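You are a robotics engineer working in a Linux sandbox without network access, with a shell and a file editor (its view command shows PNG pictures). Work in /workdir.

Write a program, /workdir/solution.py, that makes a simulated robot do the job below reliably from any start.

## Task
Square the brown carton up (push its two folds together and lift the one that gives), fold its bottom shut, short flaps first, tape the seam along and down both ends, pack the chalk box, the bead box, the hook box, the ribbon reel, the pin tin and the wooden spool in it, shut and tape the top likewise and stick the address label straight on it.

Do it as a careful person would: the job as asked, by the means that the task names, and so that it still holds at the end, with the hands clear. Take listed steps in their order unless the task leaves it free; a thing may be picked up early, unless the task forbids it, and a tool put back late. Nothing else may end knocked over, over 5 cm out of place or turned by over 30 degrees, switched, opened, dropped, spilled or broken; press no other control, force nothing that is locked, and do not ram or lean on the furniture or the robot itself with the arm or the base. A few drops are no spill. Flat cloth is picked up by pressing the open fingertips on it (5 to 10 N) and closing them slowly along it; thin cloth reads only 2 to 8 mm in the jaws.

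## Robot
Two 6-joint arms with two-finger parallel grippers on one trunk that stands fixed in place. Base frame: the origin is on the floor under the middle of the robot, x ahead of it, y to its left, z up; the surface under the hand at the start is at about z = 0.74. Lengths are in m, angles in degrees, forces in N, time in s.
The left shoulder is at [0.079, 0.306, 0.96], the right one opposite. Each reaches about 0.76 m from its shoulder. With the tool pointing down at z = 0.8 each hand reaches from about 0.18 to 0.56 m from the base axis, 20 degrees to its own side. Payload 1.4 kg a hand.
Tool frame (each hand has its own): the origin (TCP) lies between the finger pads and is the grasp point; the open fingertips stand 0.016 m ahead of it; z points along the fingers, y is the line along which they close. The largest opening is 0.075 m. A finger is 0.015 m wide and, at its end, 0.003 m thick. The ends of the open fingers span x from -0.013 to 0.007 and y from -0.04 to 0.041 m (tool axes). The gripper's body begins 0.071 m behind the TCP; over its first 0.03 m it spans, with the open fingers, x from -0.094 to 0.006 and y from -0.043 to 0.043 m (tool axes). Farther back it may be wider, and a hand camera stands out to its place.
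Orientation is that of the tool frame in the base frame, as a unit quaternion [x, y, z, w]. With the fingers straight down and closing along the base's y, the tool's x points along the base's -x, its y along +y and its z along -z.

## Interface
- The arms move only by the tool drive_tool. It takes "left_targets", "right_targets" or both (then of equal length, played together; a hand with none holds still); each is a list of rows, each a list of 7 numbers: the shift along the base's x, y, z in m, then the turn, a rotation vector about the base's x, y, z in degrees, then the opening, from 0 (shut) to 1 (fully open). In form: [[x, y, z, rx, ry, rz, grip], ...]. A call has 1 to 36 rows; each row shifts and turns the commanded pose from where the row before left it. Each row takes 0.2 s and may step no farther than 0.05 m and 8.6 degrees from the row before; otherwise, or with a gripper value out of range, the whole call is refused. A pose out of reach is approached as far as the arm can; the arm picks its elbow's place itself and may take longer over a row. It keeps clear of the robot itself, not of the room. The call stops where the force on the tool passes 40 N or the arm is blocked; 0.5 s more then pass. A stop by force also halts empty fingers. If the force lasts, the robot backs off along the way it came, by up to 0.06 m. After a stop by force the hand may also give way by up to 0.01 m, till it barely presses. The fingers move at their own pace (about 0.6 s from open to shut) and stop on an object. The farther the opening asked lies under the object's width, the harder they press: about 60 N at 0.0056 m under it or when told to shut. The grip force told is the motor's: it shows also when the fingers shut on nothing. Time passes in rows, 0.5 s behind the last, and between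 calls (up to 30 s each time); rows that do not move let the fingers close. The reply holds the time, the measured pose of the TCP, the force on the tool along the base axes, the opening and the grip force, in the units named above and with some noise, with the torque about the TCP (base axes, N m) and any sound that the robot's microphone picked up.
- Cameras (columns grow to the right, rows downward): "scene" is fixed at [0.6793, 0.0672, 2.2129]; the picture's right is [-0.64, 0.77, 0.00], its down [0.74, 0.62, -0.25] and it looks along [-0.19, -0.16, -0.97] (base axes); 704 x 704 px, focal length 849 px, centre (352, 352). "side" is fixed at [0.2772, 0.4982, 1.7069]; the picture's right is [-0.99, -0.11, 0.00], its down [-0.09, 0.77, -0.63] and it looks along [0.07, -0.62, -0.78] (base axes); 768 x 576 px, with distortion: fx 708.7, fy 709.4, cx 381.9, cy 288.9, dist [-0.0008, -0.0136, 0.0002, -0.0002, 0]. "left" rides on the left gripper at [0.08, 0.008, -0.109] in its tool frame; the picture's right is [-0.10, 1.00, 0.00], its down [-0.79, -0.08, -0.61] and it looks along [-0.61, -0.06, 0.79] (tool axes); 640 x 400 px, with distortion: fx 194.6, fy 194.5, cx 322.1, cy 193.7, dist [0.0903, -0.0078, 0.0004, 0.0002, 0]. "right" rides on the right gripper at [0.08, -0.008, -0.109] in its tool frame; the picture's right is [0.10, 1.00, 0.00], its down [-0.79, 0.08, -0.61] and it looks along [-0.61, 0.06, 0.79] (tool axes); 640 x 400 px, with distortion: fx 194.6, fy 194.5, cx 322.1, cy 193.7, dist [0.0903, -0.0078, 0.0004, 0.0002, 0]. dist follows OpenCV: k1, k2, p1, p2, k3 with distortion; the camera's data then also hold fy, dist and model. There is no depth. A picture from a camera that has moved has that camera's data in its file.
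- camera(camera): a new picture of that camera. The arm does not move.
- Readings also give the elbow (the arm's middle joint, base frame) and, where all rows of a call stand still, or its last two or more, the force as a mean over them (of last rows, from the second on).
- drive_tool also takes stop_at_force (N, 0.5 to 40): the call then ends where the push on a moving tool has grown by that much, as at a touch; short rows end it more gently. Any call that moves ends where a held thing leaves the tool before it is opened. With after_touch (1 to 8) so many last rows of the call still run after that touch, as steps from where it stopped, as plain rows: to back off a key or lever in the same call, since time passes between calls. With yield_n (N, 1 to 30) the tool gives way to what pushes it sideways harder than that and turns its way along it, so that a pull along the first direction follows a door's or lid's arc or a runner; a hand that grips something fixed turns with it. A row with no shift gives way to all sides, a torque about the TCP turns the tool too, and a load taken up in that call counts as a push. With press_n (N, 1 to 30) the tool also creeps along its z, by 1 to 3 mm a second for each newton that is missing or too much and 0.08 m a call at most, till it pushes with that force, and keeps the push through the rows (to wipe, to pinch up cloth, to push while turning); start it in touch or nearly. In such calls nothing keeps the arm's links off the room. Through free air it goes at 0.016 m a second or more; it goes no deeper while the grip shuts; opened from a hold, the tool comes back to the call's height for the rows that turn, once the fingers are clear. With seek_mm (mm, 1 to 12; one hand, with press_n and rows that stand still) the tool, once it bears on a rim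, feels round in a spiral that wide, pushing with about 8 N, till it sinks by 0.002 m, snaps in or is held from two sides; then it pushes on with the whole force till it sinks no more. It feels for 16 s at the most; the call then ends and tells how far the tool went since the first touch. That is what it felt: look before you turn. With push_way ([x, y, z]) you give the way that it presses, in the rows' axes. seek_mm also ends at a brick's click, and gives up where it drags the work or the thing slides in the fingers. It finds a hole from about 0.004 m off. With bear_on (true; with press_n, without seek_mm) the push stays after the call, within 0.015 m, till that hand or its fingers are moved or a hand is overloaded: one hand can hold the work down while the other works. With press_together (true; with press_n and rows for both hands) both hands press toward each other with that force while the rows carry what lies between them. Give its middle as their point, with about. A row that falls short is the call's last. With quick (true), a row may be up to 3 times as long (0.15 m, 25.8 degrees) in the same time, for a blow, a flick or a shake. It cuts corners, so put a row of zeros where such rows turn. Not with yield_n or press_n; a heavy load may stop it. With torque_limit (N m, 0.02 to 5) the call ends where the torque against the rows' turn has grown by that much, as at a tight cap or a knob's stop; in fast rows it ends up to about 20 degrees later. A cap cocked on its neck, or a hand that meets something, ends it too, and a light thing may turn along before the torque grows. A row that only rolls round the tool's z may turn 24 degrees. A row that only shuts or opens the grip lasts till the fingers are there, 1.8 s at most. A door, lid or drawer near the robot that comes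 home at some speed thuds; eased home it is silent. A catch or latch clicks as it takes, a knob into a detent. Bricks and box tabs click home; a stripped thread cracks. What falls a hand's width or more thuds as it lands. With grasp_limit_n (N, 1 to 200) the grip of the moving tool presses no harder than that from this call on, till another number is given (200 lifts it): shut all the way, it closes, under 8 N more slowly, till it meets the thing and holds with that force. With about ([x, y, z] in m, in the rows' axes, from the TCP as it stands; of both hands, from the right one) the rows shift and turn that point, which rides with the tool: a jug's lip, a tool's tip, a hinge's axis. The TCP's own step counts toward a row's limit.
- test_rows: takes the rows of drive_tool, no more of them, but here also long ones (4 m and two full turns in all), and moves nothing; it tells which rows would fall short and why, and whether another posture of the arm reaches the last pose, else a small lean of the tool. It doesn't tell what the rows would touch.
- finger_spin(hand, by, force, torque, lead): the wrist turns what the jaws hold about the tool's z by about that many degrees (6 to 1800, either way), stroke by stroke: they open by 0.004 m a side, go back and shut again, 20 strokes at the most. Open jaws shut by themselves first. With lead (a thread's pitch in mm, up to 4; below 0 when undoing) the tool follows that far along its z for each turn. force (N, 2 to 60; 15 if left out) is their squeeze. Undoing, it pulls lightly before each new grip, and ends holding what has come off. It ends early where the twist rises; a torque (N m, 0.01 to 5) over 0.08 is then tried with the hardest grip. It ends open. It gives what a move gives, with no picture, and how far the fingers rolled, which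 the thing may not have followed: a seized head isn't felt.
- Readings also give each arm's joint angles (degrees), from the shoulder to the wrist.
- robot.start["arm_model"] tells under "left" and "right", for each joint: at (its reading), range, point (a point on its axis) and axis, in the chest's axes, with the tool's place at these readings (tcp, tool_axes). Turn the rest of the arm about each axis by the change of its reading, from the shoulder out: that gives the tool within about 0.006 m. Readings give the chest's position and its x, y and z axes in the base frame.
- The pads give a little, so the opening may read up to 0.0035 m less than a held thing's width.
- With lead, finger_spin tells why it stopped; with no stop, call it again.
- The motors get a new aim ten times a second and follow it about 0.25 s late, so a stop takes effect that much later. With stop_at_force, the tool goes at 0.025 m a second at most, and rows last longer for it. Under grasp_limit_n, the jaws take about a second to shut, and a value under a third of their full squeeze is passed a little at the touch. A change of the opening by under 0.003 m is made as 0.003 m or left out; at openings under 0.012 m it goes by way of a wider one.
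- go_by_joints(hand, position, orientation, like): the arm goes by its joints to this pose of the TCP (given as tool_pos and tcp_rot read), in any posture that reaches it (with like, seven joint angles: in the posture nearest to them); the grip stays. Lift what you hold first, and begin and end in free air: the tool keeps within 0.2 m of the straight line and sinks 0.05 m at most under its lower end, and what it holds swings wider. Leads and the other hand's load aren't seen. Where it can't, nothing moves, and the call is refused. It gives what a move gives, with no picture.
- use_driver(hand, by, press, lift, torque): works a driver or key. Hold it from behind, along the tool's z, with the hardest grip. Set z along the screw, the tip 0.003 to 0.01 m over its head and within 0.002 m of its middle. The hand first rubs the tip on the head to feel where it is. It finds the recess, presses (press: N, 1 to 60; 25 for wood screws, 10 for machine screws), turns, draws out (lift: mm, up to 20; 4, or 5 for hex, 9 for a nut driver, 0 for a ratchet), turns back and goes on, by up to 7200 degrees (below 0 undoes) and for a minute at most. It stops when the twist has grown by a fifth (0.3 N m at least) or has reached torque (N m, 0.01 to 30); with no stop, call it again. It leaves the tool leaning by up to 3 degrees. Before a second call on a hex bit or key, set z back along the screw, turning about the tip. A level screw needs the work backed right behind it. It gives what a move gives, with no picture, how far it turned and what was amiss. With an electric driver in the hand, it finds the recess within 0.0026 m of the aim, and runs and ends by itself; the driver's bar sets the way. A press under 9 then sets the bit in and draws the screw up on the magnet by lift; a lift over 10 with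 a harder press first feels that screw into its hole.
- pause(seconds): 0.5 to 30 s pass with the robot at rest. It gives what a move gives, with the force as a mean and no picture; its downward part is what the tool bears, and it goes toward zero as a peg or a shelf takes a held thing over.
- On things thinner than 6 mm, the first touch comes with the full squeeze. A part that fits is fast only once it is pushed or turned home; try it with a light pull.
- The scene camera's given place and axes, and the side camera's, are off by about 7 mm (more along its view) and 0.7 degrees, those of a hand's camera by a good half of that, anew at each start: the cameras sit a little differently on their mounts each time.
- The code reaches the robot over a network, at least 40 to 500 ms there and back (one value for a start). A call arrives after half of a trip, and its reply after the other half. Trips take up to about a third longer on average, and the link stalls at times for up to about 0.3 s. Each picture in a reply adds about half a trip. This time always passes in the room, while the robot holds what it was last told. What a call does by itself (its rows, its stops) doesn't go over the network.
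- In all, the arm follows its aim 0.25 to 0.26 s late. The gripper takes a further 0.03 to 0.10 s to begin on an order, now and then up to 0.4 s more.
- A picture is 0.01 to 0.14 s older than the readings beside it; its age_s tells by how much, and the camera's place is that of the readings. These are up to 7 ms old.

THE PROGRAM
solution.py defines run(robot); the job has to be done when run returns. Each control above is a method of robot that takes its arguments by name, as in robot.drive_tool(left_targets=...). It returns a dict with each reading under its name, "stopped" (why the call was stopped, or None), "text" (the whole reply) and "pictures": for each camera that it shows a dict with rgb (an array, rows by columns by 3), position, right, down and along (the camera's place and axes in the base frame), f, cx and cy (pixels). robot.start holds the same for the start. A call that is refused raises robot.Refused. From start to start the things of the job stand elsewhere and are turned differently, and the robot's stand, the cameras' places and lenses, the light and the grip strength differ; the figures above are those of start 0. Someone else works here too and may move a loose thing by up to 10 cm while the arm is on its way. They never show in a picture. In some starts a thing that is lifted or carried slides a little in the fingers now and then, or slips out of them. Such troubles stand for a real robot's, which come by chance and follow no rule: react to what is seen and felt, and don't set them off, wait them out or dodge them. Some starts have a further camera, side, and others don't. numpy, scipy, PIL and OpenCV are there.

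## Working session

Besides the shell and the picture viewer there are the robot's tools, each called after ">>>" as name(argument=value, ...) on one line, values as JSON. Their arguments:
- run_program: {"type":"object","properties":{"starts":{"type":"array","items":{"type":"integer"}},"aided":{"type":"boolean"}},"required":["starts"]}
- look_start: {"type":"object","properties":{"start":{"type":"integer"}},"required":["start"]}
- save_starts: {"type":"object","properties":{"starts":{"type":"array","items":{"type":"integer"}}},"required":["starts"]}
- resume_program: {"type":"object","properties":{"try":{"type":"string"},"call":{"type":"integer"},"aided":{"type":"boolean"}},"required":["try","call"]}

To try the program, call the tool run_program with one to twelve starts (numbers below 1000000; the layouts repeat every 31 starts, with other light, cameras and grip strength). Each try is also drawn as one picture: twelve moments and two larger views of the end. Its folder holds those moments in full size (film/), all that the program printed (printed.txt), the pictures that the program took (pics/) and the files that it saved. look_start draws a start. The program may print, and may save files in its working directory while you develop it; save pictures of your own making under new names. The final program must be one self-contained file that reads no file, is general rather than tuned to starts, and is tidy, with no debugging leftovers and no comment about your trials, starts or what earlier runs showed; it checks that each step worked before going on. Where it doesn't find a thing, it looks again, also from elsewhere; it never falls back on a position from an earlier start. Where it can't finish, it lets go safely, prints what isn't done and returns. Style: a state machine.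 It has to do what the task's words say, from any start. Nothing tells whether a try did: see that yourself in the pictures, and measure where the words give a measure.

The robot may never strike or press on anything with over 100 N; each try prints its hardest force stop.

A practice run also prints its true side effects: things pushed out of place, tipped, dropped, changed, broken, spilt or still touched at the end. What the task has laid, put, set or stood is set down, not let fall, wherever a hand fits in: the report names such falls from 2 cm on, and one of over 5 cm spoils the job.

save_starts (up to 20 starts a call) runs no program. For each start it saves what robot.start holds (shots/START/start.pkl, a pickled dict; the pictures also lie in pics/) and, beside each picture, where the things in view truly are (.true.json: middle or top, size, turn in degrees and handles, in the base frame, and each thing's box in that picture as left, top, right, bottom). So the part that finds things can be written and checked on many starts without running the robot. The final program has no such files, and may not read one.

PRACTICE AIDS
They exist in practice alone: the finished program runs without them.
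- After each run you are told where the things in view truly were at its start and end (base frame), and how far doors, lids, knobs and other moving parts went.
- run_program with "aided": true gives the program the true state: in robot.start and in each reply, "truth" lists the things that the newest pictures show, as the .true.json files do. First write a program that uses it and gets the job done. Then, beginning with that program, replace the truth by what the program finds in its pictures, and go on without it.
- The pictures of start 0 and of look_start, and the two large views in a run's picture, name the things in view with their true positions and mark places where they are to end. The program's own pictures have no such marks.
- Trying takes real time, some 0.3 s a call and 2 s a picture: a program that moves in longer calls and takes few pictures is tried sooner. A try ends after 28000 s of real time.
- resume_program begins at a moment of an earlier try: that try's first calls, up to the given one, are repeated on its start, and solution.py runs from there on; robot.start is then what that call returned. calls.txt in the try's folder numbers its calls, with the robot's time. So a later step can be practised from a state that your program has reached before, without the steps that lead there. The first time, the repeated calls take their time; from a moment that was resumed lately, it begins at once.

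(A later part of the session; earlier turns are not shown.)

```bash
cd /workdir; cat src/motion.py src/eyes.py src/job1.py
```

```text
from plan import *


# ---------------------------------------------------------------- moving the arms

PARK = {'left': vec(25, -12, 95, 70, 0, 0), 'right': vec(5, -25, 85, 70, 0, 0)}
NO_LOAD = np.zeros((0, 4))


def between(A, B, step=0.03, turn_step=7.0):
    """Poses on the straight way from A to B, without A."""
    d, a = gap(A, B)
    n = max(1, math.ceil(max(d / step, a / turn_step) - 1e-6))
    return [blend(A, B, (i + 1) / n) for i in range(n)]


def by_joints(hand, qa, qb, step=0.036, turn_step=7.5):
    """Poses on the way from one set of joint angles to another, without the first."""
    n = max(1, int(np.abs(qb - qa).max() / turn_step))
    while True:
        poses = [fk(hand, qa + (qb - qa) * i / n) for i in range(n + 1)]
        steps = np.array([gap(a, b) for a, b in zip(poses, poses[1:])]).max(axis=0)
        over = max(steps[0] / step, steps[1] / turn_step)
        if over <= 1:
            return poses[1:]
        n = max(n + 1, int(n * over))


class Arms:
    """Drives the two arms. Poses are true ones unless they are called read; cmd is what a hand was last told."""

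    def __init__(self, robot):
        self.robot = robot
        self.last = robot.pause(seconds=0.5)
        self.sent = {h: self.read(h) for h in HANDS}
        self.opening = {h: min(OPEN, self.width(h)) for h in HANDS}
        self.load = dict.fromkeys(HANDS, NO_LOAD)
        self.weight = dict.fromkeys(HANDS, (0.0, TIP))
        self.sounds = []
        self.rng = np.random.default_rng(1)
        self.true_up({h: Truing(h) for h in HANDS})

    def true_up(self, truing):
        self.truing = truing
        self.cmd = {h: truing[h].true(self.sent[h]) for h in HANDS}

    def read(self, hand):
        return frame(self.last[hand + '_tool_pos'], Rot.from_quat(self.last[hand + '_tcp_rot']).as_matrix())

    def bearing(self, hand, T):
        weight, point = self.weight[hand]
        return [(weight * UP, apply(T, point))]

    def pose(self, hand, pushes=()):
        T = self.truing[hand].true(self.read(hand))
        return loaded(hand, T, [*pushes, *self.bearing(hand, T)], -GIVE_UNREAD)

    def aim(self, hand, T):
        return self.truing[hand].read(loaded(hand, T, self.bearing(hand, T)))

    def tip(self, hand, pushes=()):
        return apply(self.pose(hand, pushes), TIP)

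    def width(self, hand):
        return self.last[hand + '_grip_width']

    def force(self, hand):
        return np.array(self.last[hand + '_force'], float)

    def joints(self, hand):
        return reach(hand, self.pose(hand))

    def shape(self, hand):
        return np.vstack([hand_balls(max(self.opening[hand], self.width(hand))), self.load[hand]])

    def balls(self, hand):
        return arm_balls(hand, self.joints(hand), self.shape(hand))

    def play(self, paths, openings=None, **options):
        """Runs through the poses of one or both hands. Returns why it stopped early, or None."""
        self.opening.update(openings or {})
        aims = [{h: self.sent[h] for h in paths}]
        for i in range(max(len(p) for p in paths.values())):
            was, goal = aims[-1], {h: self.aim(h, p[min(i, len(p) - 1)]) for h, p in paths.items()}
            n = int(np.max([vec(*gap(was[h], goal[h])) / (0.049, 8.5) for h in paths])) + 1
            aims += [{h: blend(was[h], goal[h], (k + 1) / n) for h in paths} for k in range(n)]
        for i in range(0, len(aims) - 1, 36):
            part = aims[i:i + 37]
            rows = {h + '_targets': [[*map(float, (b[h] - a[h])[:3, 3]), *map(float, rotvec(b[h][:3, :3] @ a[h][:3, :3].T)),
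                                      float(np.clip(self.opening[h] / OPEN, 0, 1))] for a, b in zip(part, part[1:])]
                    for h in paths}
            self.last = self.robot.drive_tool(**rows, **options)
            lines = self.last['text'].split('\n')
            self.sounds += [s.strip() for line in lines if line.startswith('heard:') for s in line[6:].split(',')]
            stop = self.last['stopped'] or next((line for line in lines if 'out of reach' in line), None)
            if stop:
                self.sent.update({h: self.read(h) for h in paths})
                self.cmd.update({h: self.pose(h) for h in paths})
                return stop
            self.sent.update(part[-1])
        self.cmd.update({h: p[-1] for h, p in paths.items()})
        return None

    def run(self, paths, openings=None, **options):
        stop = self.play(paths, openings, **options)
        if stop:
            raise Trouble(stop)

    def line(self, hand, *poses, step=0.02, opening=None, **options):
        path = [self.cmd[hand]]
        for T in poses:
            path += between(path[-1], T, step)
        self.run({hand: path[1:]}, None if opening is None else {hand: opening}, **options)

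    def both(self, *pairs, step=0.02):
        """Moves the two hands together through pairs of poses."""
        paths = {h: [self.cmd[h]] for h in HANDS}
        for pair in pairs:
            n = max(len(between(paths[h][-1], pair[h], step)) for h in HANDS)
            for h in HANDS:
                paths[h] += [blend(paths[h][-1], pair[h], (i + 1) / n) for i in range(n)]
        self.run({h: p[1:] for h, p in paths.items()})

    def shift(self, hand, d, **options):
        self.line(hand, shifted(self.cmd[hand], d), **options)

    def grip(self, hand, opening, **options):
        self.run({hand: [self.cmd[hand]]}, {hand: opening}, **options)

    def settle(self, hand, T, within=0.0015):
        """Makes up for the friction of the joints till the fingertips are where T has them."""
        for _ in range(2):
            miss = apply(T, TIP) - self.tip(hand)
            if np.abs(miss).max() > within:
                self.shift(hand, 0.7 * miss, step=0.004)

    def feel(self, hand, d, force=4.0):
        """Moves by d till something is touched, and tells where the fingertips then are."""
        stop = self.play({hand: between(self.cmd[hand], shifted(self.cmd[hand], d), 0.002)}, stop_at_force=force)
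        if not stop or 'out of reach' in stop:
            raise Trouble(stop or 'the %s hand found nothing to touch' % hand)
        return self.tip(hand)

    def route(self, hand, goal, blocks):
        """Joint angles on a clear way to the goal."""
        start, shape, beside = self.joints(hand), self.shape(hand), self.balls(other(hand))

        def room(q):
            balls = arm_balls(hand, q, shape)
            return min(room_gap(balls, blocks), self_gap(balls), arms_gap(balls, beside) - 0.015)

        ends = [(q, room(q)) for q in (start, goal)]
        weights = vec(1, 1, 0.8, 0.5, 0.4, 0.25)

        def far(a, b):
            return np.linalg.norm((a - b) * weights)

        def clear(a, b):
            n = int(far(a, b) / 2.0) + 1
            for i in sorted(range(1, n + 1), key=lambda k: -(k & -k)):
                q = a + (b - a) * i / n
                if room(q) < min([0.035] + [min(g, 0.035) - 0.004 + 0.001 * far(q, e) for e, g in ends]):
                    return False
            return True

        if clear(start, goal):
            return [start, goal]
        low, high = Q_LOW + 8, Q_HIGH - 8
        low[2] = 48
        trees = [[(start, None)], [(goal, None)]]

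        def trace(tree, i):
            return [] if i is None else trace(tree, tree[i][1]) + [tree[i][0]]

        for k in range(1500):
            tree, opposite = trees[k % 2], trees[1 - k % 2]
            i = self.rng.integers(len(tree)) if k > 60 else 0
            q = tree[i][0] + self.rng.normal(size=6) * vec(12, 10, 14, 16, 18, 25) * self.rng.uniform(0.3, 1.6)
            q = np.clip(q + vec(0, -9, -3, 0, 0, 0), low, high)
            if not clear(tree[i][0], q):
                continue
            tree.append((q, i))
            for j in np.argsort([far(q, node[0]) for node in opposite])[:2]:
                if clear(q, opposite[j][0]):
                    way = trace(tree, len(tree) - 1) + trace(opposite, j)[::-1]
                    way = way[::-1] if k % 2 else way
                    short = [way.pop(0)]
                    while way:
                        m = next((m for m in range(len(way) - 1, 0, -1) if clear(short[-1], way[m])), 0)
                        short.append(way[m])
                        way = way[m + 1:]
                    return short
        raise Trouble('no clear way for the %s arm' % hand)

    def travel(self, hand, T, blocks, opening=None, step=0.036):
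        """Takes a hand to T through free air."""
        if opening is not None:
            self.opening[hand] = opening
        way = self.route(hand, reach(hand, T), blocks)
        self.run({hand: [P for a, b in zip(way, way[1:]) for P in by_joints(hand, a, b, step, 7.5 * step / 0.036)]})

    def park(self, hand, blocks):
        if np.abs(self.joints(hand) - PARK[hand]).max() > 6:
            self.travel(hand, fk(hand, PARK[hand]), blocks)
from motion import *


# ---------------------------------------------------------------- looking

EYE = vec(0.08, 0, -0.109)


def looking(target, az, dip, distance, roll):
    """A tool pose from which the hand's camera sees a point clear of the fingers."""
    R = pointing(az, dip, roll) @ ry(14)
    return frame(target - distance * heading(az, dip) - R @ EYE, R)


def vantages(hand, target, distances=(0.38, 0.32, 0.45)):
    """Poses for looking at a point, the handiest first."""
    az, s = azimuth(target - arm_base(hand)), SIDE[hand]
    options = variants((20, 45, 0, 70, -25), (45, 32, 60, 75), distances, (0, 45, -45, 90, -90))
    return (looking(target, az - s * swing, dip, distance, s * roll) for swing, dip, distance, roll in options)


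class Eyes:
    """Takes pictures and places them in the true frame."""

    def __init__(self, robot, arms):
        self.robot, self.arms = robot, arms
        self.mount, self.scene_move, self.scene_eye, self.doubt = {}, np.eye(4), None, 6.0

    def look(self, camera):
        view = View(self.robot.camera(camera=camera)['pictures'][camera])
        view.camera, view.given = camera, view.T
        view.reads, view.shapes = ({h: get(h) for h in HANDS} for get in (self.arms.read, self.arms.shape))
        if camera in HANDS:
            self.mount.setdefault(camera, inv(view.reads[camera]) @ view.T)
            view.reads[camera] = view.T @ inv(self.mount[camera])
            view.shapes[camera] = hand_balls(self.arms.width(camera))[:-4]
        return self.place(view)

    def place(self, view):
        tools = {h: self.arms.truing[h].true(view.reads[h]) for h in HANDS}
        view.hidden = np.vstack([arm_balls(h, reach(h, tools[h]), view.shapes[h]) for h in HANDS])
        if view.camera in HANDS:
            view.tool = tools[view.camera]
            view.T = view.tool @ self.arms.truing[view.camera].mount @ self.mount[view.camera]
            view.pivot, view.spread = view.tool[:3, 3], self.doubt * vec(0.003, 0.003, 0.003, 0.6, 0.6, 0.6)
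        else:
            view.T = self.scene_move @ view.given
            view.pivot, view.spread = vec(0.45, -0.2, TABLE), vec(0.002, 0.002, 0.004, 0.3, 0.3, 0.25)
            self.scene_eye = view.T[:3, 3]
        return view

    def unblocked(self, hand, T, target, radius):
        """By how many millimetres an arm in this pose keeps out of the scene camera's view of a ball."""
        balls = arm_balls(hand, reach(hand, T), hand_balls(0))
        return 1000 * (np.linalg.norm(np.cross(balls[:, :3] - target, unit(self.scene_eye - target)), axis=1) - balls[:, 3] - radius).min()

    def watch(self, hand, target, radius, blocks, skip=0, **options):
        """Takes a hand to where both it and the scene camera see a ball; skip leaves out the handiest poses."""
        beside = self.arms.balls(other(hand))

        def margins(T):
            yield comfort({hand: T}, 0.03, blocks)
            balls = arm_balls(hand, reach(hand, T), hand_balls(0.03))
            yield 1000 * min(room_gap(balls, blocks) - 0.025, arms_gap(balls, beside) - 0.05)
            yield 12 + 0.05 * self.unblocked(hand, T, target, radius)

        poses = (T for T in itertools.islice(vantages(hand, target, **options), skip, None) if spare(ik(hand, T)) > 0)
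        margin, T = best(poses, margins, 12)
        if margin < 2:
            return False
        d, a = gap(T, self.arms.cmd[hand])
        if d > 0.03 or a > 6:
            self.arms.travel(hand, T, blocks)
        return True


def roughly(view, C):
    """The carton moved and turned on the table to where the view is brownest."""
    grid = np.array([(x, y, 0) for x in (-0.9, 0, 0.9) for y in (-0.8, 0.8)])
    P = np.vstack([apply(b.T, grid * b.half) for b in C.blocks()])
    shifts = np.array([(x, y, 0) for x in np.arange(-12, 13) * 0.0125 for y in np.arange(-12, 13) * 0.0125])
    brown, found = view.brown(), []
    for yaw in range(-40, 41, 8):
        M = about(C.middle, rz(yaw))
        Q = apply(M, P) + shifts[:, None]
        score = np.where(view.shows(Q.reshape(-1, 3)).reshape(Q.shape[:2]), view.read(brown, view.pixels(Q)), 0.6).mean(axis=1)
        score -= 0.1 * np.linalg.norm(shifts, axis=1) + 0.0003 * abs(yaw)
        found.append((score.max(), shifted(M, shifts[score.argmax()])))
    return C.but(max(found, key=lambda f: f[0])[1] @ C.T)
from eyes import *


# ---------------------------------------------------------------- keeping track of things

SURE = {'flat carton': 0.35, 'rod block': 0.45, 'sheet': 0.55, 'label': 0.72, 'tape gun': 0.8}


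def loose(place=0.008, yaw=3.0, skew=0.0, short=0.0, long=0.0, tilt=0.0):
    """How far the carton's pose and shape may be from what is thought."""
    return vec(place, place, 0.002 * tilt, tilt, tilt, yaw, skew, short, short, long, long) + 1e-6


class Bench:
    """What the robot knows of the bench and the carton, and how it finds that out."""

    def __init__(self, robot):
        self.arms = Arms(robot)
        self.eyes = Eyes(robot, self.arms)
        self.room = Room()
        self.carton = self.hold = None

    def around(self, *without):
        """All that a travelling arm has to keep clear of."""
        return self.room.blocks(*without) + (self.carton.blocks() if self.carton else [])

    def park(self, hands=HANDS):
        for hand in sorted(hands, key=lambda h: -self.arms.pose(h)[2, 3]):
            self.arms.park(hand, self.around())

    def go(self, hand, T, opening=None, blocks=None, **options):
        """Takes a hand to T; the other one, if it is idle and in the way, makes room."""
        goal = arm_balls(hand, reach(hand, T), self.arms.shape(hand))
        if arms_gap(goal, self.arms.balls(other(hand))) < 0.1:
            self.park([other(hand)])
        self.arms.travel(hand, T, self.around() if blocks is None else blocks, opening, **options)

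    def go_both(self, poses, opening):
        goal = arm_balls('left', reach('left', poses['left']), hand_balls(opening))
        for hand in HANDS if arms_gap(goal, self.arms.balls('right')) > 0.04 else HANDS[::-1]:
            self.arms.travel(hand, poses[hand], self.around(), opening)

    def region(self, name):
        """Where a thing is looked for: middle, reach, yaw, its swing, and the places that others take up."""
        room = self.room
        if name == 'flat carton':
            return vec(0.47, -0.22, TABLE), (0.28, 0.35), -88, 48
        if room.bench is None:
            ahead = {'rod block': (0.06, 0.5, 0), 'tape gun': (-0.07, -0.34, 0)}[name]
            return self.carton.middle + ahead, 0.2, 5, 25
        yaw = azimuth(room.bench[:3, 0])
        if name == 'tape gun' and name in room.seen:
            return room.seen[name].place, 0.15, room.seen[name].yaw, 60
        if name in Room.LANDMARKS:
            T = room.bench @ Room.LANDMARKS[name]
            return T[:3, 3], 0.13, azimuth(T[:3, 0]), 25
        if name == 'sheet':
            return apply(room.bench, (0.43, 0.48, 0)), 0.13, yaw, 25
        if name == 'label':
            return apply(room.bench, (0.37, 0.82, 0)), 0.2, yaw - 90, 55
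        taken = [standing(apply(room.bench, (*p, 0)), yaw, (1, 1, 0.2)) for p in ((-0.5, 0.8), (0.4, 1.45))]
        taken += [Block(b.T, b.half + 0.012) for n in room.seen if n not in (name, 'rod block') for b in room.shapes(n)]
        taken += [Block(shifted(b.T, lift * UP), b.half + 0.008) for b in self.carton.blocks() for lift in (0.015, 0.035)]
        return apply(room.bench, (0.23, 0.74, 0)), 0.29, 0, 180, taken

    def views_of(self, target, reach):
        """One view after another of a patch of the table: the scene camera's, then the hands' from several sides."""
        yield self.eyes.look('scene')
        hands = sorted(HANDS, key=lambda h: np.linalg.norm(target - arm_base(h)))
        for i, (x, y) in enumerate(((0, 0), (-0.5, 0), (0.5, 0), (0, -0.5), (0, 0.5))):
            hand = hands[i == 3]
            if self.eyes.watch(hand, target + np.max(reach) * vec(x, y, 0), 0.15, self.around(), 25 * i, distances=(0.3, 0.36, 0.43)):
                yield self.eyes.look(hand)
                yield self.eyes.look('scene')

    def find(self, name, views=()):
        """Looks for a thing, first in the given views and then in new ones."""
        region = self.region(name)
        for view in itertools.chain(views, self.views_of(*region[:2])):
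            sighting = search(view, name, *region)
            if sighting.score > SURE.get(name, 0.6):
                return sighting
        raise Trouble('the %s was not found' % name)

    def note(self, name, views=()):
        self.room.seen[name] = self.find(name, views)

    def approach(self, hand, name, hover, opening):
        """Takes a hand over a thing and looks again from there, following the thing if it has been moved."""
        for _ in range(4):
            was = self.room.seen[name]
            self.go(hand, hover(was), opening)
            seen = search(self.eyes.look(hand), name, was.place, 0.03, was.yaw, 15)
            if seen.score < 0.75 * SURE.get(name, 0.6):
                self.park()
                self.note(name)
                continue
            self.room.seen[name] = seen
            if np.linalg.norm(seen.place - was.place) < 0.012:
                return seen
        raise Trouble('the %s is not where it was seen' % name)

    def true_up(self, scene):
        """Views the flat carton from many poses to learn how the arms and cameras truly lie. Returns the views."""
        arms, C, sightings, views = self.arms, self.carton, [], []
        blocks = [Block(b.T, b.half + 0.025) for b in self.around()] + [standing((0.6, 0), 0, (0.85, 2, 0.1))]
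        for hand in HANDS:
            poses = [T for T in vantages(hand, C.middle, (0.29, 0.38)) if spare(ik(hand, T)) > 10
                     and comfort({hand: T}, 0, blocks) > 10 and T[2, 3] > TABLE + 0.14]
            joints = np.array([ik(hand, T) for T in poses]) * vec(2, 2, 2, 1, 1, 0.7)
            picked = [0]
            while len(picked) < 5:
                picked.append(int(np.linalg.norm(joints[:, None] - joints[picked], axis=2).min(axis=1).argmax()))
            for i in sorted(picked[1:], key=lambda k: joints[k, 5]) + [0]:
                arms.travel(hand, poses[i], blocks, 0)
                view = self.eyes.look(hand)
                fit = Fit(C, loose(0, 0), [view])
                views.append(view)
                if fit.found > 80 and fit.support > 0.5:
                    sightings.append((hand, view.reads[hand], fit.moves[0] @ view.tool @ arms.truing[hand].mount,
                                      fit.P[-6:, -6:] * np.outer(view.spread, view.spread)))
            arms.park(hand, blocks)
        again = Fit(C, loose(0.006, 1.5), [self.eyes.look('scene')])
        if again.support < 0.5 or np.linalg.norm(again.shape.middle - C.middle) > 0.004:
            raise Trouble('the carton moved while it was measured')
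        truing, slide, misses = calibrate(sightings, C.middle)
        if min(sum(s[0] == h and m < 60 for s, m in zip(sightings, misses)) for h in HANDS) < 3:
            raise Trouble('the views of the carton do not agree')
        arms.true_up(truing)
        self.carton, self.eyes.doubt = C.but(slide @ C.T), 1.0
        scene.pivot, scene.spread = scene.T[:3, 3], vec(0.007, 0.007, 0.012, 0.7, 0.7, 0.7)
        self.eyes.scene_move = Fit(self.carton, loose(0, 0), [scene]).moves[0] @ self.eyes.scene_move
        return [self.eyes.place(view) for view in [scene] + views]

    def locate(self, spread, watchers=HANDS, cameras=()):
        """Fits the carton to the pictures of the scene camera, of some hands that go to look and of other cameras."""
        watchers = [h for h in watchers if self.eyes.watch(h, self.carton.middle, 0.16, self.around())]
        views = [self.eyes.look(camera) for camera in ('scene', *watchers, *cameras)]
        fit = Fit(self.carton, spread, views)
        if fit.support < 0.6:
            wider = Fit(roughly(views[0], self.carton), np.maximum(2 * spread, loose(0.015, 6)), views)
            fit = max(fit, wider, key=lambda f: f.found)
        if fit.support < 0.4:
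            raise Trouble('the carton does not look as it should')
        self.carton = fit.shape
        return self.carton
```

```bash
cd /workdir; cat src/job2.py src/job3.py src/job.py
```

```text
from job1 import *


# ---------------------------------------------------------------- handling the carton

CLAMP_FORCE = 6.0


def required(plan, what):
    margin, option = plan
    if margin < 0.5:
        raise Trouble('there is no room to ' + what)
    return option


class Folder(Bench):
    """The moves that shift, open, turn and fold the carton."""

    def touch_table(self, hand, T):
        """Feels for the table under a pose; replans by how much it seems to lie too high."""
        self.arms.line(hand, shifted(T, (TABLE + 0.012 - apply(T, TIP)[2]) * UP))
        error = self.arms.feel(hand, -0.03 * UP)[2] - TABLE
        if abs(error) > 0.009:
            raise Trouble('something is in the way of the fingers')
        return error

    def clamped(self, points, plans, force, down=0.0):
        """The commands under which the two fingertips push toward each other at the points."""
        way = force * unit(points['right'] - points['left'])
        return {h: loaded(h, clamping(points, h, plans[h]), [(SIDE[h] * way - down * UP, points[h])]) for h in HANDS}

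    def slide_flat(self, goal):
        arms, C = self.arms, self.carton
        plans, depth = required(plan_slide(C, goal, self.room.blocks()), 'slide the carton')
        errors = dict.fromkeys(HANDS, 0.0)

        def points(C, out, up):
            return {h: vec(*p[:2], TABLE + errors[h] + up) for h, p in folds(C, depth, out).items()}

        self.go_both(self.clamped(points(C, 0.011, 0.06), plans, 0), 0)
        C = self.unmoved(loose(0.004, 1))
        for h in HANDS:
            errors[h] = self.touch_table(h, tipped(points(C, 0.011, 0)[h], plans[h]))
        arms.both(*[self.clamped(points(C, out, 0.0005), plans, *push) for out, push in ((0.011, [0]), (0.002, [0]), (0.002, (2.5, 1.5)))], step=0.004)
        way = [C.but(blend(C.T, goal.T, s)) for s in (0.25, 0.5, 0.75, 1)]
        arms.both(*[self.clamped(points(c, 0.002, 0.0005), plans, 2.5, 1.5) for c in way], step=0.007)
        self.carton = goal
        arms.both(*[self.clamped(points(goal, 0.011, up), plans, 0) for up in (0.003, 0.07)], step=0.01)

    def unmoved(self, spread):
        """Checks with all cameras that the carton is still where the hands have come for it."""
        was = self.carton
        d, a = gap(was.T, self.locate(spread, (), HANDS).T)
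        if d > 0.012 or a > 5:
            raise Trouble('the carton has been moved')
        return self.carton

    def pin_lower_layer(self, pin):
        """Sets the left fingertips on the strip of the lower layer that shows under the upper one; replans their pose."""
        arms, C = self.arms, self.carton
        T = pin_pose(C, *pin)
        T = shifted(T, self.touch_table('left', shifted(T, 0.018 * C.w)) * UP)
        arms.line('left', shifted(T, 0.018 * C.w + 0.0028 * UP), shifted(T, 0.011 * C.w + 0.0028 * UP), step=0.003)
        arms.settle('left', shifted(T, 0.011 * C.w + 0.0028 * UP), 0.0008)
        arms.shift('left', -0.014 * C.w, step=0.003)
        rise = arms.feel('left', -0.016 * UP - 0.004 * C.w)[2] - apply(T, TIP)[2] + BOARD
        TRACE('rise', rise)
        if not 0.0015 < rise < 0.0068:
            raise Trouble('the finger missed the lower layer')
        return arms.pose('left')

    def open_up(self):
        arms = self.arms
        pin, lifter = required(plan_squaring(self.carton, self.room.blocks()), 'square the carton')
        self.go_both({'left': shifted(pin_pose(self.carton, *pin), 0.018 * self.carton.w + 0.05 * UP),
                      'right': shifted(fold_pose(self.carton, *lifter, 0), 0.018 * self.carton.e + 0.05 * UP)}, 0)
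        C = self.unmoved(loose(0.004, 1))
        low = (self.touch_table('right', shifted(fold_pose(C, *lifter, 0), 0.018 * C.e)) - 0.0065) * UP
        arms.line('right', shifted(fold_pose(C, *lifter, 2), low + 0.018 * C.e))
        T = self.pin_lower_layer(pin)
        arms.line('left', loaded('left', T, [(-15 * UP, apply(T, TIP))]), step=0.004)
        C = self.locate(loose(0.004, 1.5), (), HANDS)

        def swing(angles, step):
            arms.line('right', *[shifted(fold_pose(C, *lifter, a), low - 0.009 * C.e * ramp(-a, -90, -30)) for a in angles], step=step)

        swing(range(2, 43, 8), 0.004)
        self.carton = C.but(skew=42)
        if abs(self.locate(loose(0.004, 1.5, 8), (), HANDS).skew - 42) > 15:
            raise Trouble('the fold did not give')
        C = self.carton
        swing([*range(48, 135, 8), 134, *range(126, 69, -8)], 0.012)
        self.carton = C.but(skew=84)
        arms.shift('right', 0.03 * C.e + 0.03 * UP)
        arms.line('left', T, shifted(T, 0.025 * C.w + 0.012 * UP), step=0.008)

    def pinch(self, hand, force):
        self.arms.grip(hand, 0, grasp_limit_n=force)
        if not 0.0008 < self.arms.width(hand) < 0.008:
            raise Trouble('the fingers missed the flap')

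    def let_go(self, hand, opening=0.03, back=0.045):
        self.arms.grip(hand, opening)
        self.arms.line(hand, backed(self.arms.cmd[hand], back))

    def raise_up(self, goal):
        """Stands the lying carton on its far end at the goal, squared."""
        arms, C = self.arms, self.carton
        goal = goal.but(shifted(goal.T, (0 if C.sealed else 0.018) * goal.e))
        option = required(plan_raising(C, goal, self.room.blocks()), 'stand the carton up')
        TRACE('raise', option)
        self.go('right', backed(raising(C, goal, *option)[0][1], 0.04), 0.036)
        steps = raising(self.unmoved(loose(0.004, 1.5, 2, 1, 2)), goal, *option)
        path = [T for _, T in steps]
        arms.line('right', *path[:2], step=0.01)
        arms.line('right', path[2], step=0.01, opening=0.022)
        self.pinch('right', 30)
        arms.line('right', *path[3:], step=0.012)
        leaning = steps[-1][0]
        self.carton = leaning.but(skew=90 if C.sealed else 78)
        self.carton = self.carton.but(shifted(leaning.T, leaning.hinge('F')[0] - self.carton.hinge('F')[0]))
        for _ in range(0 if C.sealed else 4):
            C = self.locate(loose(0.008, 3, 8, 1, 3, 2), ['left'], ['right'])
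            if abs(C.skew - 90) < 2:
                break
            shear = -(WIDTH * C.g @ C.e + math.copysign(0.002, C.g @ C.e)) * heading(C.yaw)
            T = on_far_flap(leaning, 74, option[1])
            leaning = leaning.but(shifted(leaning.T, shear))
            arms.line('right', shifted(T, -0.008 * C.f), shifted(T, shear - 0.008 * C.f), on_far_flap(leaning, 82, option[1]), step=0.008)
            self.carton = C.but(skew=90)
        arms.line('right', on_far_flap(tilted(leaning, -6), 84, option[1]), step=0.005)
        self.let_go('right')
        self.carton = upright(self.carton.middle + 0.015 * leaning.f, self.carton.yaw, C.sealed)

    def clamp_ends(self, place, plans):
        """Takes the standing carton between two fingertips. Returns the commands for holding it elsewhere."""
        def at(C, lift, force=CLAMP_FORCE, out=0.0):
            return self.clamped(ends(C, place, out, lift), plans, force)

        self.go_both(at(self.carton, 0, 0, 0.02), 0)
        C = self.unmoved(loose(0.004, 1.5, 1))
        self.arms.both(at(C, 0, 0), at(C, 0), step=0.005)
        return at

    def carry(self, goal):
        """Shifts the carton to the goal when its upper end is shut."""
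        plans = required(plan_carry(self.carton, goal, self.room.blocks()), 'shift the carton')
        TRACE('carry', plans)
        at, C = self.clamp_ends(HANDLE, plans), self.carton
        self.arms.both(*[at(C.but(blend(C.T, goal.T, s)), 0.004) for s in (0, 0.25, 0.5, 0.75, 1)], step=0.006)
        C = self.carton = C.but(goal.T)
        self.arms.both(at(C, 0), at(C, 0, 0), at(C, 0.01, 0, 0.02), step=0.008)

    def swing_over(self):
        """Lifts the carton by two points off its middle, so that it swings onto its side, and lays it down."""
        plans = required(plan_swing(self.carton, self.room.blocks()), 'turn the carton over')
        TRACE('swing', plans)
        at, C = self.clamp_ends(PIVOT, plans), self.carton
        self.arms.both(at(C, SWING_HEIGHT), step=0.005)
        PEEK(self)
        self.arms.both(at(C, 0.038), step=0.005)
        PEEK(self)
        self.carton = turned_over(C)
        self.arms.both(at(C, 0.038, 0), at(C, 0.045, 0, 0.025), step=0.008)

    def bend(self, k, angle, goal=None):
        """Pinches a flap, draws the carton by it to the goal, if any, and bends it on its crease."""
        arms, C = self.arms, self.carton
        hold = required(plan_bend(C, k, self.room.blocks(), goal), 'bend a flap')
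        hand = hold[0]
        TRACE('bend', k, hold)
        self.go(hand, backed(bent(C, k, flap_hold(C, k, *hold), C.flaps[k]), 0.045), 0.035)
        C = self.unmoved(loose(0.004, 1.5, 1.5, 3, 3))
        arms.line(hand, bent(C, k, flap_hold(C, k, *hold), C.flaps[k]), step=0.012)
        self.pinch(hand, 40 if k in 'LR' else 60)
        lift = 0.005 if k in 'LR' else 0.002
        arms.shift(hand, lift * UP)
        C = C.but(goal.T) if goal else C

        def arc(a, b, lift):
            return [shifted(bent(C, k, flap_hold(C, k, *hold), x), lift * UP) for x in np.linspace(a, b, int(abs(b - a) / 6) + 2)]

        trial = min(angle, C.flaps[k] + 24)
        arms.line(hand, *arc(C.flaps[k], trial, lift), step=0.008)
        TRACE('trial', twist(arms.pose(hand) @ inv(arms.cmd[hand]), arms.cmd[hand][:3, 3]), arms.force(hand))
        if arms.pose(hand)[2, 3] - arms.cmd[hand][2, 3] > 0.016:
            arms.line(hand, *arc(trial, C.flaps[k], 0), step=0.008)
            self.carton = C
            raise Trouble('a flap jams')
        arms.line(hand, *arc(trial, angle, lift), step=0.008)
        PEEK(self)
        arms.line(hand, *arc(angle, 0.53 * angle, 0), step=0.008)
        self.carton = C.but(**{k: 0.48 * angle})
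        self.let_go(hand, 0.028)

    def press_short_flaps(self):
        """Presses both short flaps down into the carton, each against the other."""
        arms, C = self.arms, self.carton
        plans = required(plan_press(C, self.room.blocks()), 'press the short flaps')
        TRACE('press', plans)

        def poses(angles, force, up=0.0):
            spots = {h: pressing(C, h, plans[h], a) for h, a in zip(HANDS, angles)}
            return {h: loaded(h, shifted(T, up * UP), [(force * push, point)]) for h, (T, point, push) in spots.items()}

        self.go_both(poses([C.flaps[k] - 22 for k in 'LR'], 0), 0)
        C = self.unmoved(loose(0.004, 1.5, 1.5, 4, 2))
        start = vec(C.flaps['L'], C.flaps['R'])
        arms.both(poses(start - 5, 0), *[poses(a, 3.5) for a in np.linspace(start + 5, (PRESS, PRESS), 14)], step=0.007)
        arms.both(*[poses((a, a), 3.5) for a in (112, 96, 80)], poses((65, 65), 0), poses((55, 55), 0, 0.06), step=0.012)
        self.carton = C.but(L=69, R=69)

    def squeeze(self, k):
        """Overbends a short flap that is nearly down by squeezing it toward its wall."""
        arms = self.arms
        option = required(plan_squeeze(self.carton, k, self.room.blocks()), 'crease a short flap')
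        hand = option[0]
        TRACE('squeeze', k, option)
        self.go(hand, astride(self.carton, k, option, 0.05, -0.05), 0.06)
        C = self.unmoved(loose(0.004, 1.5, 1.5, 4, 2))
        arms.line(hand, astride(C, k, option, 0.05, DEPTH), step=0.008, grasp_limit_n=200)
        for opening in (0.046, 0.034, 0.022, 0.013):
            arms.play({hand: [astride(C, k, option, opening, DEPTH)] * 2}, {hand: opening})
        PEEK(self, hand)
        arms.line(hand, astride(C, k, option, 0.048, 0.02), step=0.012, opening=0.06)
        arms.line(hand, astride(C, k, option, 0.048, -0.05), step=0.01)
        self.carton = C.but(**{k: 91})
from job2 import *


# ---------------------------------------------------------------- working with the tape gun

ROLL_FORCE, CLEAR = 6.5, END + ROLLER_RADIUS


class Taper(Folder):
    """The moves with the tape gun."""

    def lift_gun(self, hold):
        arms = self.arms
        seen = self.approach('right', 'tape gun', lambda seen: over_gun(lying_gun(seen.place, seen.yaw), hold), 0.055)
        T = lying_gun(seen.place, seen.yaw) @ hold
        arms.line('right', backed(T, 0.05), T, step=0.012)
        arms.grip('right', 0, grasp_limit_n=200)
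        if not 0.014 < arms.width('right') < 0.026:
            raise Trouble('the fingers missed the handle of the tape gun')
        PEEK(self, 'right')
        del self.room.seen['tape gun']
        self.hold, arms.load['right'] = hold, gun_load(hold)
        arms.weight['right'] = GUN_WEIGHT, apply(inv(hold), GUN_MIDDLE)
        arms.shift('right', 0.05 * UP, step=0.008)
        PEEK(self, 'right')

    def lay_gun(self, G):
        arms, T = self.arms, G @ self.hold
        self.go('right', shifted(T, 0.05 * UP), step=0.025)
        arms.line('right', shifted(T, 0.002 * UP), step=0.007)
        PEEK(self, 'right')
        arms.weight['right'], arms.load['right'], self.hold = (0.0, TIP), NO_LOAD, None
        self.room.seen['tape gun'] = Sighting(1.0, G[:3, 3] + 0.028 * UP, azimuth(G[:3, 0]))
        arms.line('right', T)
        self.let_go('right', 0.05, 0.08)

    def roll(self, *spots, step=0.006):
        """Takes the roller through spots: along the seam, above the top, the gun's slope, and its push along and down."""
        C, path = self.carton, []
        for along, up, slope, push, down in spots:
            G = working_gun(C, along, up, slope)
            pushes = [(push * C.e - down * UP, apply(G, ROLLER))]
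            path.append(loaded('right', G @ self.hold, pushes))
        self.arms.sounds.clear()
        self.arms.line('right', *path, step=step)
        G = self.arms.pose('right', pushes) @ inv(self.hold)
        TRACE('roll', vec(*spots[-1]), (apply(G, ROLLER) - C.top) @ C.T[:3, :3], round(math.degrees(math.atan2(-G[2, 0], G[:3, 0] @ C.e))), self.arms.sounds)
        return self.arms.sounds

    def hold_down(self, T, point, force):
        """Lowers the left hand to T and presses down there with a point of it."""
        self.arms.line('left', T, loaded('left', T, [(-force * UP, apply(T, point))]), step=0.007)
        TRACE('hold', apply(self.arms.pose('left', [(-force * UP, apply(T, point))]), point) - apply(T, point), self.arms.force('left'))

    def tape_seam(self):
        arms, C, blocks = self.arms, self.carton, self.room.blocks()
        paddle = required(plan_paddle(C, blocks), 'hold the flaps down')
        self.go('right', working_gun(C, 0.155, -0.055, 88) @ self.hold, step=0.025)
        arms.travel('left', shifted(paddle_pose(C, paddle), 0.085 * UP), self.around(), 0)
        C = self.unmoved(loose(0.004, 1.5, 1, 3, 4))
        self.hold_down(paddle_pose(C, paddle), PALM_SIDE, 22)
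        self.carton = C.but(L=90, R=90, N=88, F=88)
        C = self.locate(loose(0.006, 2, 1, 0, 4), (), ['left'])
        if min(C.flaps.values()) < 80:
            raise Trouble('the long flaps do not go down')
        self.roll((CLEAR, -0.06, 88, 0, 0))
        PEEK(self)
        self.roll((CLEAR, -0.06, 88, -ROLL_FORCE, 0))
        PEEK(self)
        for z in (-0.048, -0.036, -0.024, -0.008):
            self.roll((CLEAR, z, 88, -ROLL_FORCE, -1))
        self.roll((CLEAR, -0.004, 88, -1, -1), (CLEAR, 0.012, 88, 0, -1), (0.112, 0.02, 88, -1, 0), (0.102, 0.016, 88, -1, 0))
        self.roll((0.102, 0.014, 88, -1, ROLL_FORCE))
        self.roll((0.05, 0.014, 88, -1, ROLL_FORCE))
        PEEK(self, 'left')
        steady = steady_pose(C, required(plan_steady(C, blocks), 'hold the carton'))
        arms.line('left', paddle_pose(C, paddle), shifted(paddle_pose(C, paddle), 0.04 * UP), step=0.01)
        arms.travel('left', shifted(steady, 0.035 * UP), self.around())
        self.hold_down(shifted(steady, 0.004 * UP), TIP, 16)
        for along, slope in ((0, 78), (-0.04, 60), (-0.075, 52), (-0.104, 46)):
            self.roll((along, 0.014, slope, -1, ROLL_FORCE))
        PEEK(self)
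        self.roll((-0.106, 0.014, 45, -1, 0), (-CLEAR - 0.004, 0.012, 40, -1, 0), (-CLEAR - 0.004, -0.012, 38, 0, 1))
        self.roll((-CLEAR, -0.012, 38, ROLL_FORCE, 1))
        for z in (-0.024, -0.036, -0.048, -0.058):
            self.roll((-CLEAR, z, 38, ROLL_FORCE, 1))
        PEEK(self, 'left')
        for slope in range(46, 75, 4):
            if 'snap' in self.roll((-CLEAR, -0.056, slope, 2, 1)):
                break
        PEEK(self, 'left')
        self.roll((-0.15, -0.05, 60, 0, 0), (-0.16, 0.05, 65, 0, 0), step=0.012)
        self.roll((-0.02, 0.08, 70, 0, 0), step=0.02)
        arms.line('left', steady, shifted(steady, 0.045 * UP), step=0.01)
from job3 import *


# ---------------------------------------------------------------- the state machine

class Job(Taper):
    """Each state does one step, checks it and returns the next state."""

    def survey(self):
        self.park()
        scene = self.eyes.look('scene')
        flat = self.find('flat carton', [scene])
        scene.spread = vec(0, 0, 0.015, 0, 0, 0) + 1e-6
        fit = Fit(lying_flat(flat.place, flat.yaw), loose(0.012, 3), [scene])
        self.carton, self.eyes.scene_move = fit.shape, fit.moves[0] @ self.eyes.scene_move
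        self.eyes.place(scene)
        for name in ('rod block', 'sheet'):
            self.note(name, [scene])
            self.room.anchor()
        views = self.true_up(scene)
        for name in ('rod block', 'tape gun', 'sheet', 'label', *ITEMS):
            self.note(name, views[:1])
            self.room.anchor()
        self.gun_home = self.room.seen['tape gun']
        return self.make_room

    def make_room(self):
        C, blocks = self.locate(loose(0.01, 3), ()), self.room.blocks()
        margin = min(squaring_margins(C, self.room, blocks))
        if margin < 6:
            better, goal = squaring_place(C, self.room, blocks)
            if better > margin + 3:
                self.slide_flat(goal)
                self.locate(loose(0.01, 4))
        return self.square

    def square(self):
        self.open_up()
        if self.locate(loose(0.006, 2, 8, 3, 3)).skew < 55:
            raise Trouble('the carton has folded up again')
        return self.stand

    def spot(self, spots, margins, what, sealed=False):
        goal = required(best_place(spots, sealed or self.carton.sealed, margins, self.room, self.room.blocks()), what)
        TRACE('goal', goal.middle, goal.yaw)
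        return goal

    def stand(self):
        self.raise_up(self.spot(FOLDING_SPOTS, short_flap_margins, 'fold the flaps'))
        self.locate(loose(0.008, 3, 4, 3, 4))
        return self.spread if self.carton.sealed else self.fold_short

    def fold_short(self):
        for k in 'NF':
            if self.carton.flaps[k] > 2.2:
                self.bend(k, -10)
                self.locate(loose(0.008, 3, 3, 2, 5))
        for k in 'RL':
            self.bend(k, BEND[k])
            self.locate(loose(0.008, 3, 3, 6, 2))
        self.press_short_flaps()
        self.locate(loose(0.008, 3, 3, 8, 2))
        return self.crease_short

    def crease_short(self):
        for k in 'RL':
            self.squeeze(k)
        for k in 'RLRL':
            if self.locate(loose(0.008, 3, 2, 6, 2)).flaps[k] < 86:
                self.squeeze(k)
            elif min(self.carton.flaps[k] for k in 'LR') >= 86:
                return self.fold_long
        raise Trouble('the short flaps do not stay down')

    def fold_long(self):
        goal = self.spot(SEALING_SPOTS, sealing_margins, 'tape the seam')
        for k in 'NF':
            self.bend(k, BEND[k], goal)
            self.locate(loose(0.01, 4, 1.5, 3, 8))
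        return self.take_gun

    def take_gun(self):
        seen = self.room.seen['tape gun']
        if min(gun_margins(lying_gun(seen.place, seen.yaw), WORK_HOLD, self.around('tape gun'))) < 3:
            rest = required(gun_rest(self.gun_home, self.room, self.around('tape gun')), 'turn the tape gun round')
            TRACE('rest', rest[:2, 3], azimuth(rest[:3, 0]))
            self.lift_gun(PLAIN_HOLD)
            self.lay_gun(rest)
        self.lift_gun(WORK_HOLD)
        return self.tape

    def tape(self):
        self.tape_seam()
        self.locate(loose(0.008, 3, 1, 0, 6), ['left'])
        return self.rest_gun

    def rest_gun(self):
        self.lay_gun(required(gun_rest(self.gun_home, self.room, self.around()), 'lay the tape gun down'))
        return self.turn_over

    def turn_over(self):
        end = self.spot(FOLDING_SPOTS, short_flap_margins, 'pack the carton', True)
        self.carry(self.spot(SWINGING_SPOTS, lambda C, blocks: swinging_margins(C, blocks, self.carton, end), 'turn the carton over'))
        self.locate(loose(0.008, 3, 1))
        return self.lay_on_side

    def lay_on_side(self):
        self.swing_over()
        self.locate(loose(0.015, 4, 1.5, 1, 2))
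        return self.stand

    def spread(self):
        for k in 'FLR':
            self.bend(k, -40)
            self.locate(loose(0.008, 3, 1.5, 8, 8))

    def run(self, state):
        while state:
            CHECKPOINT(self, state)
            state = state()
```

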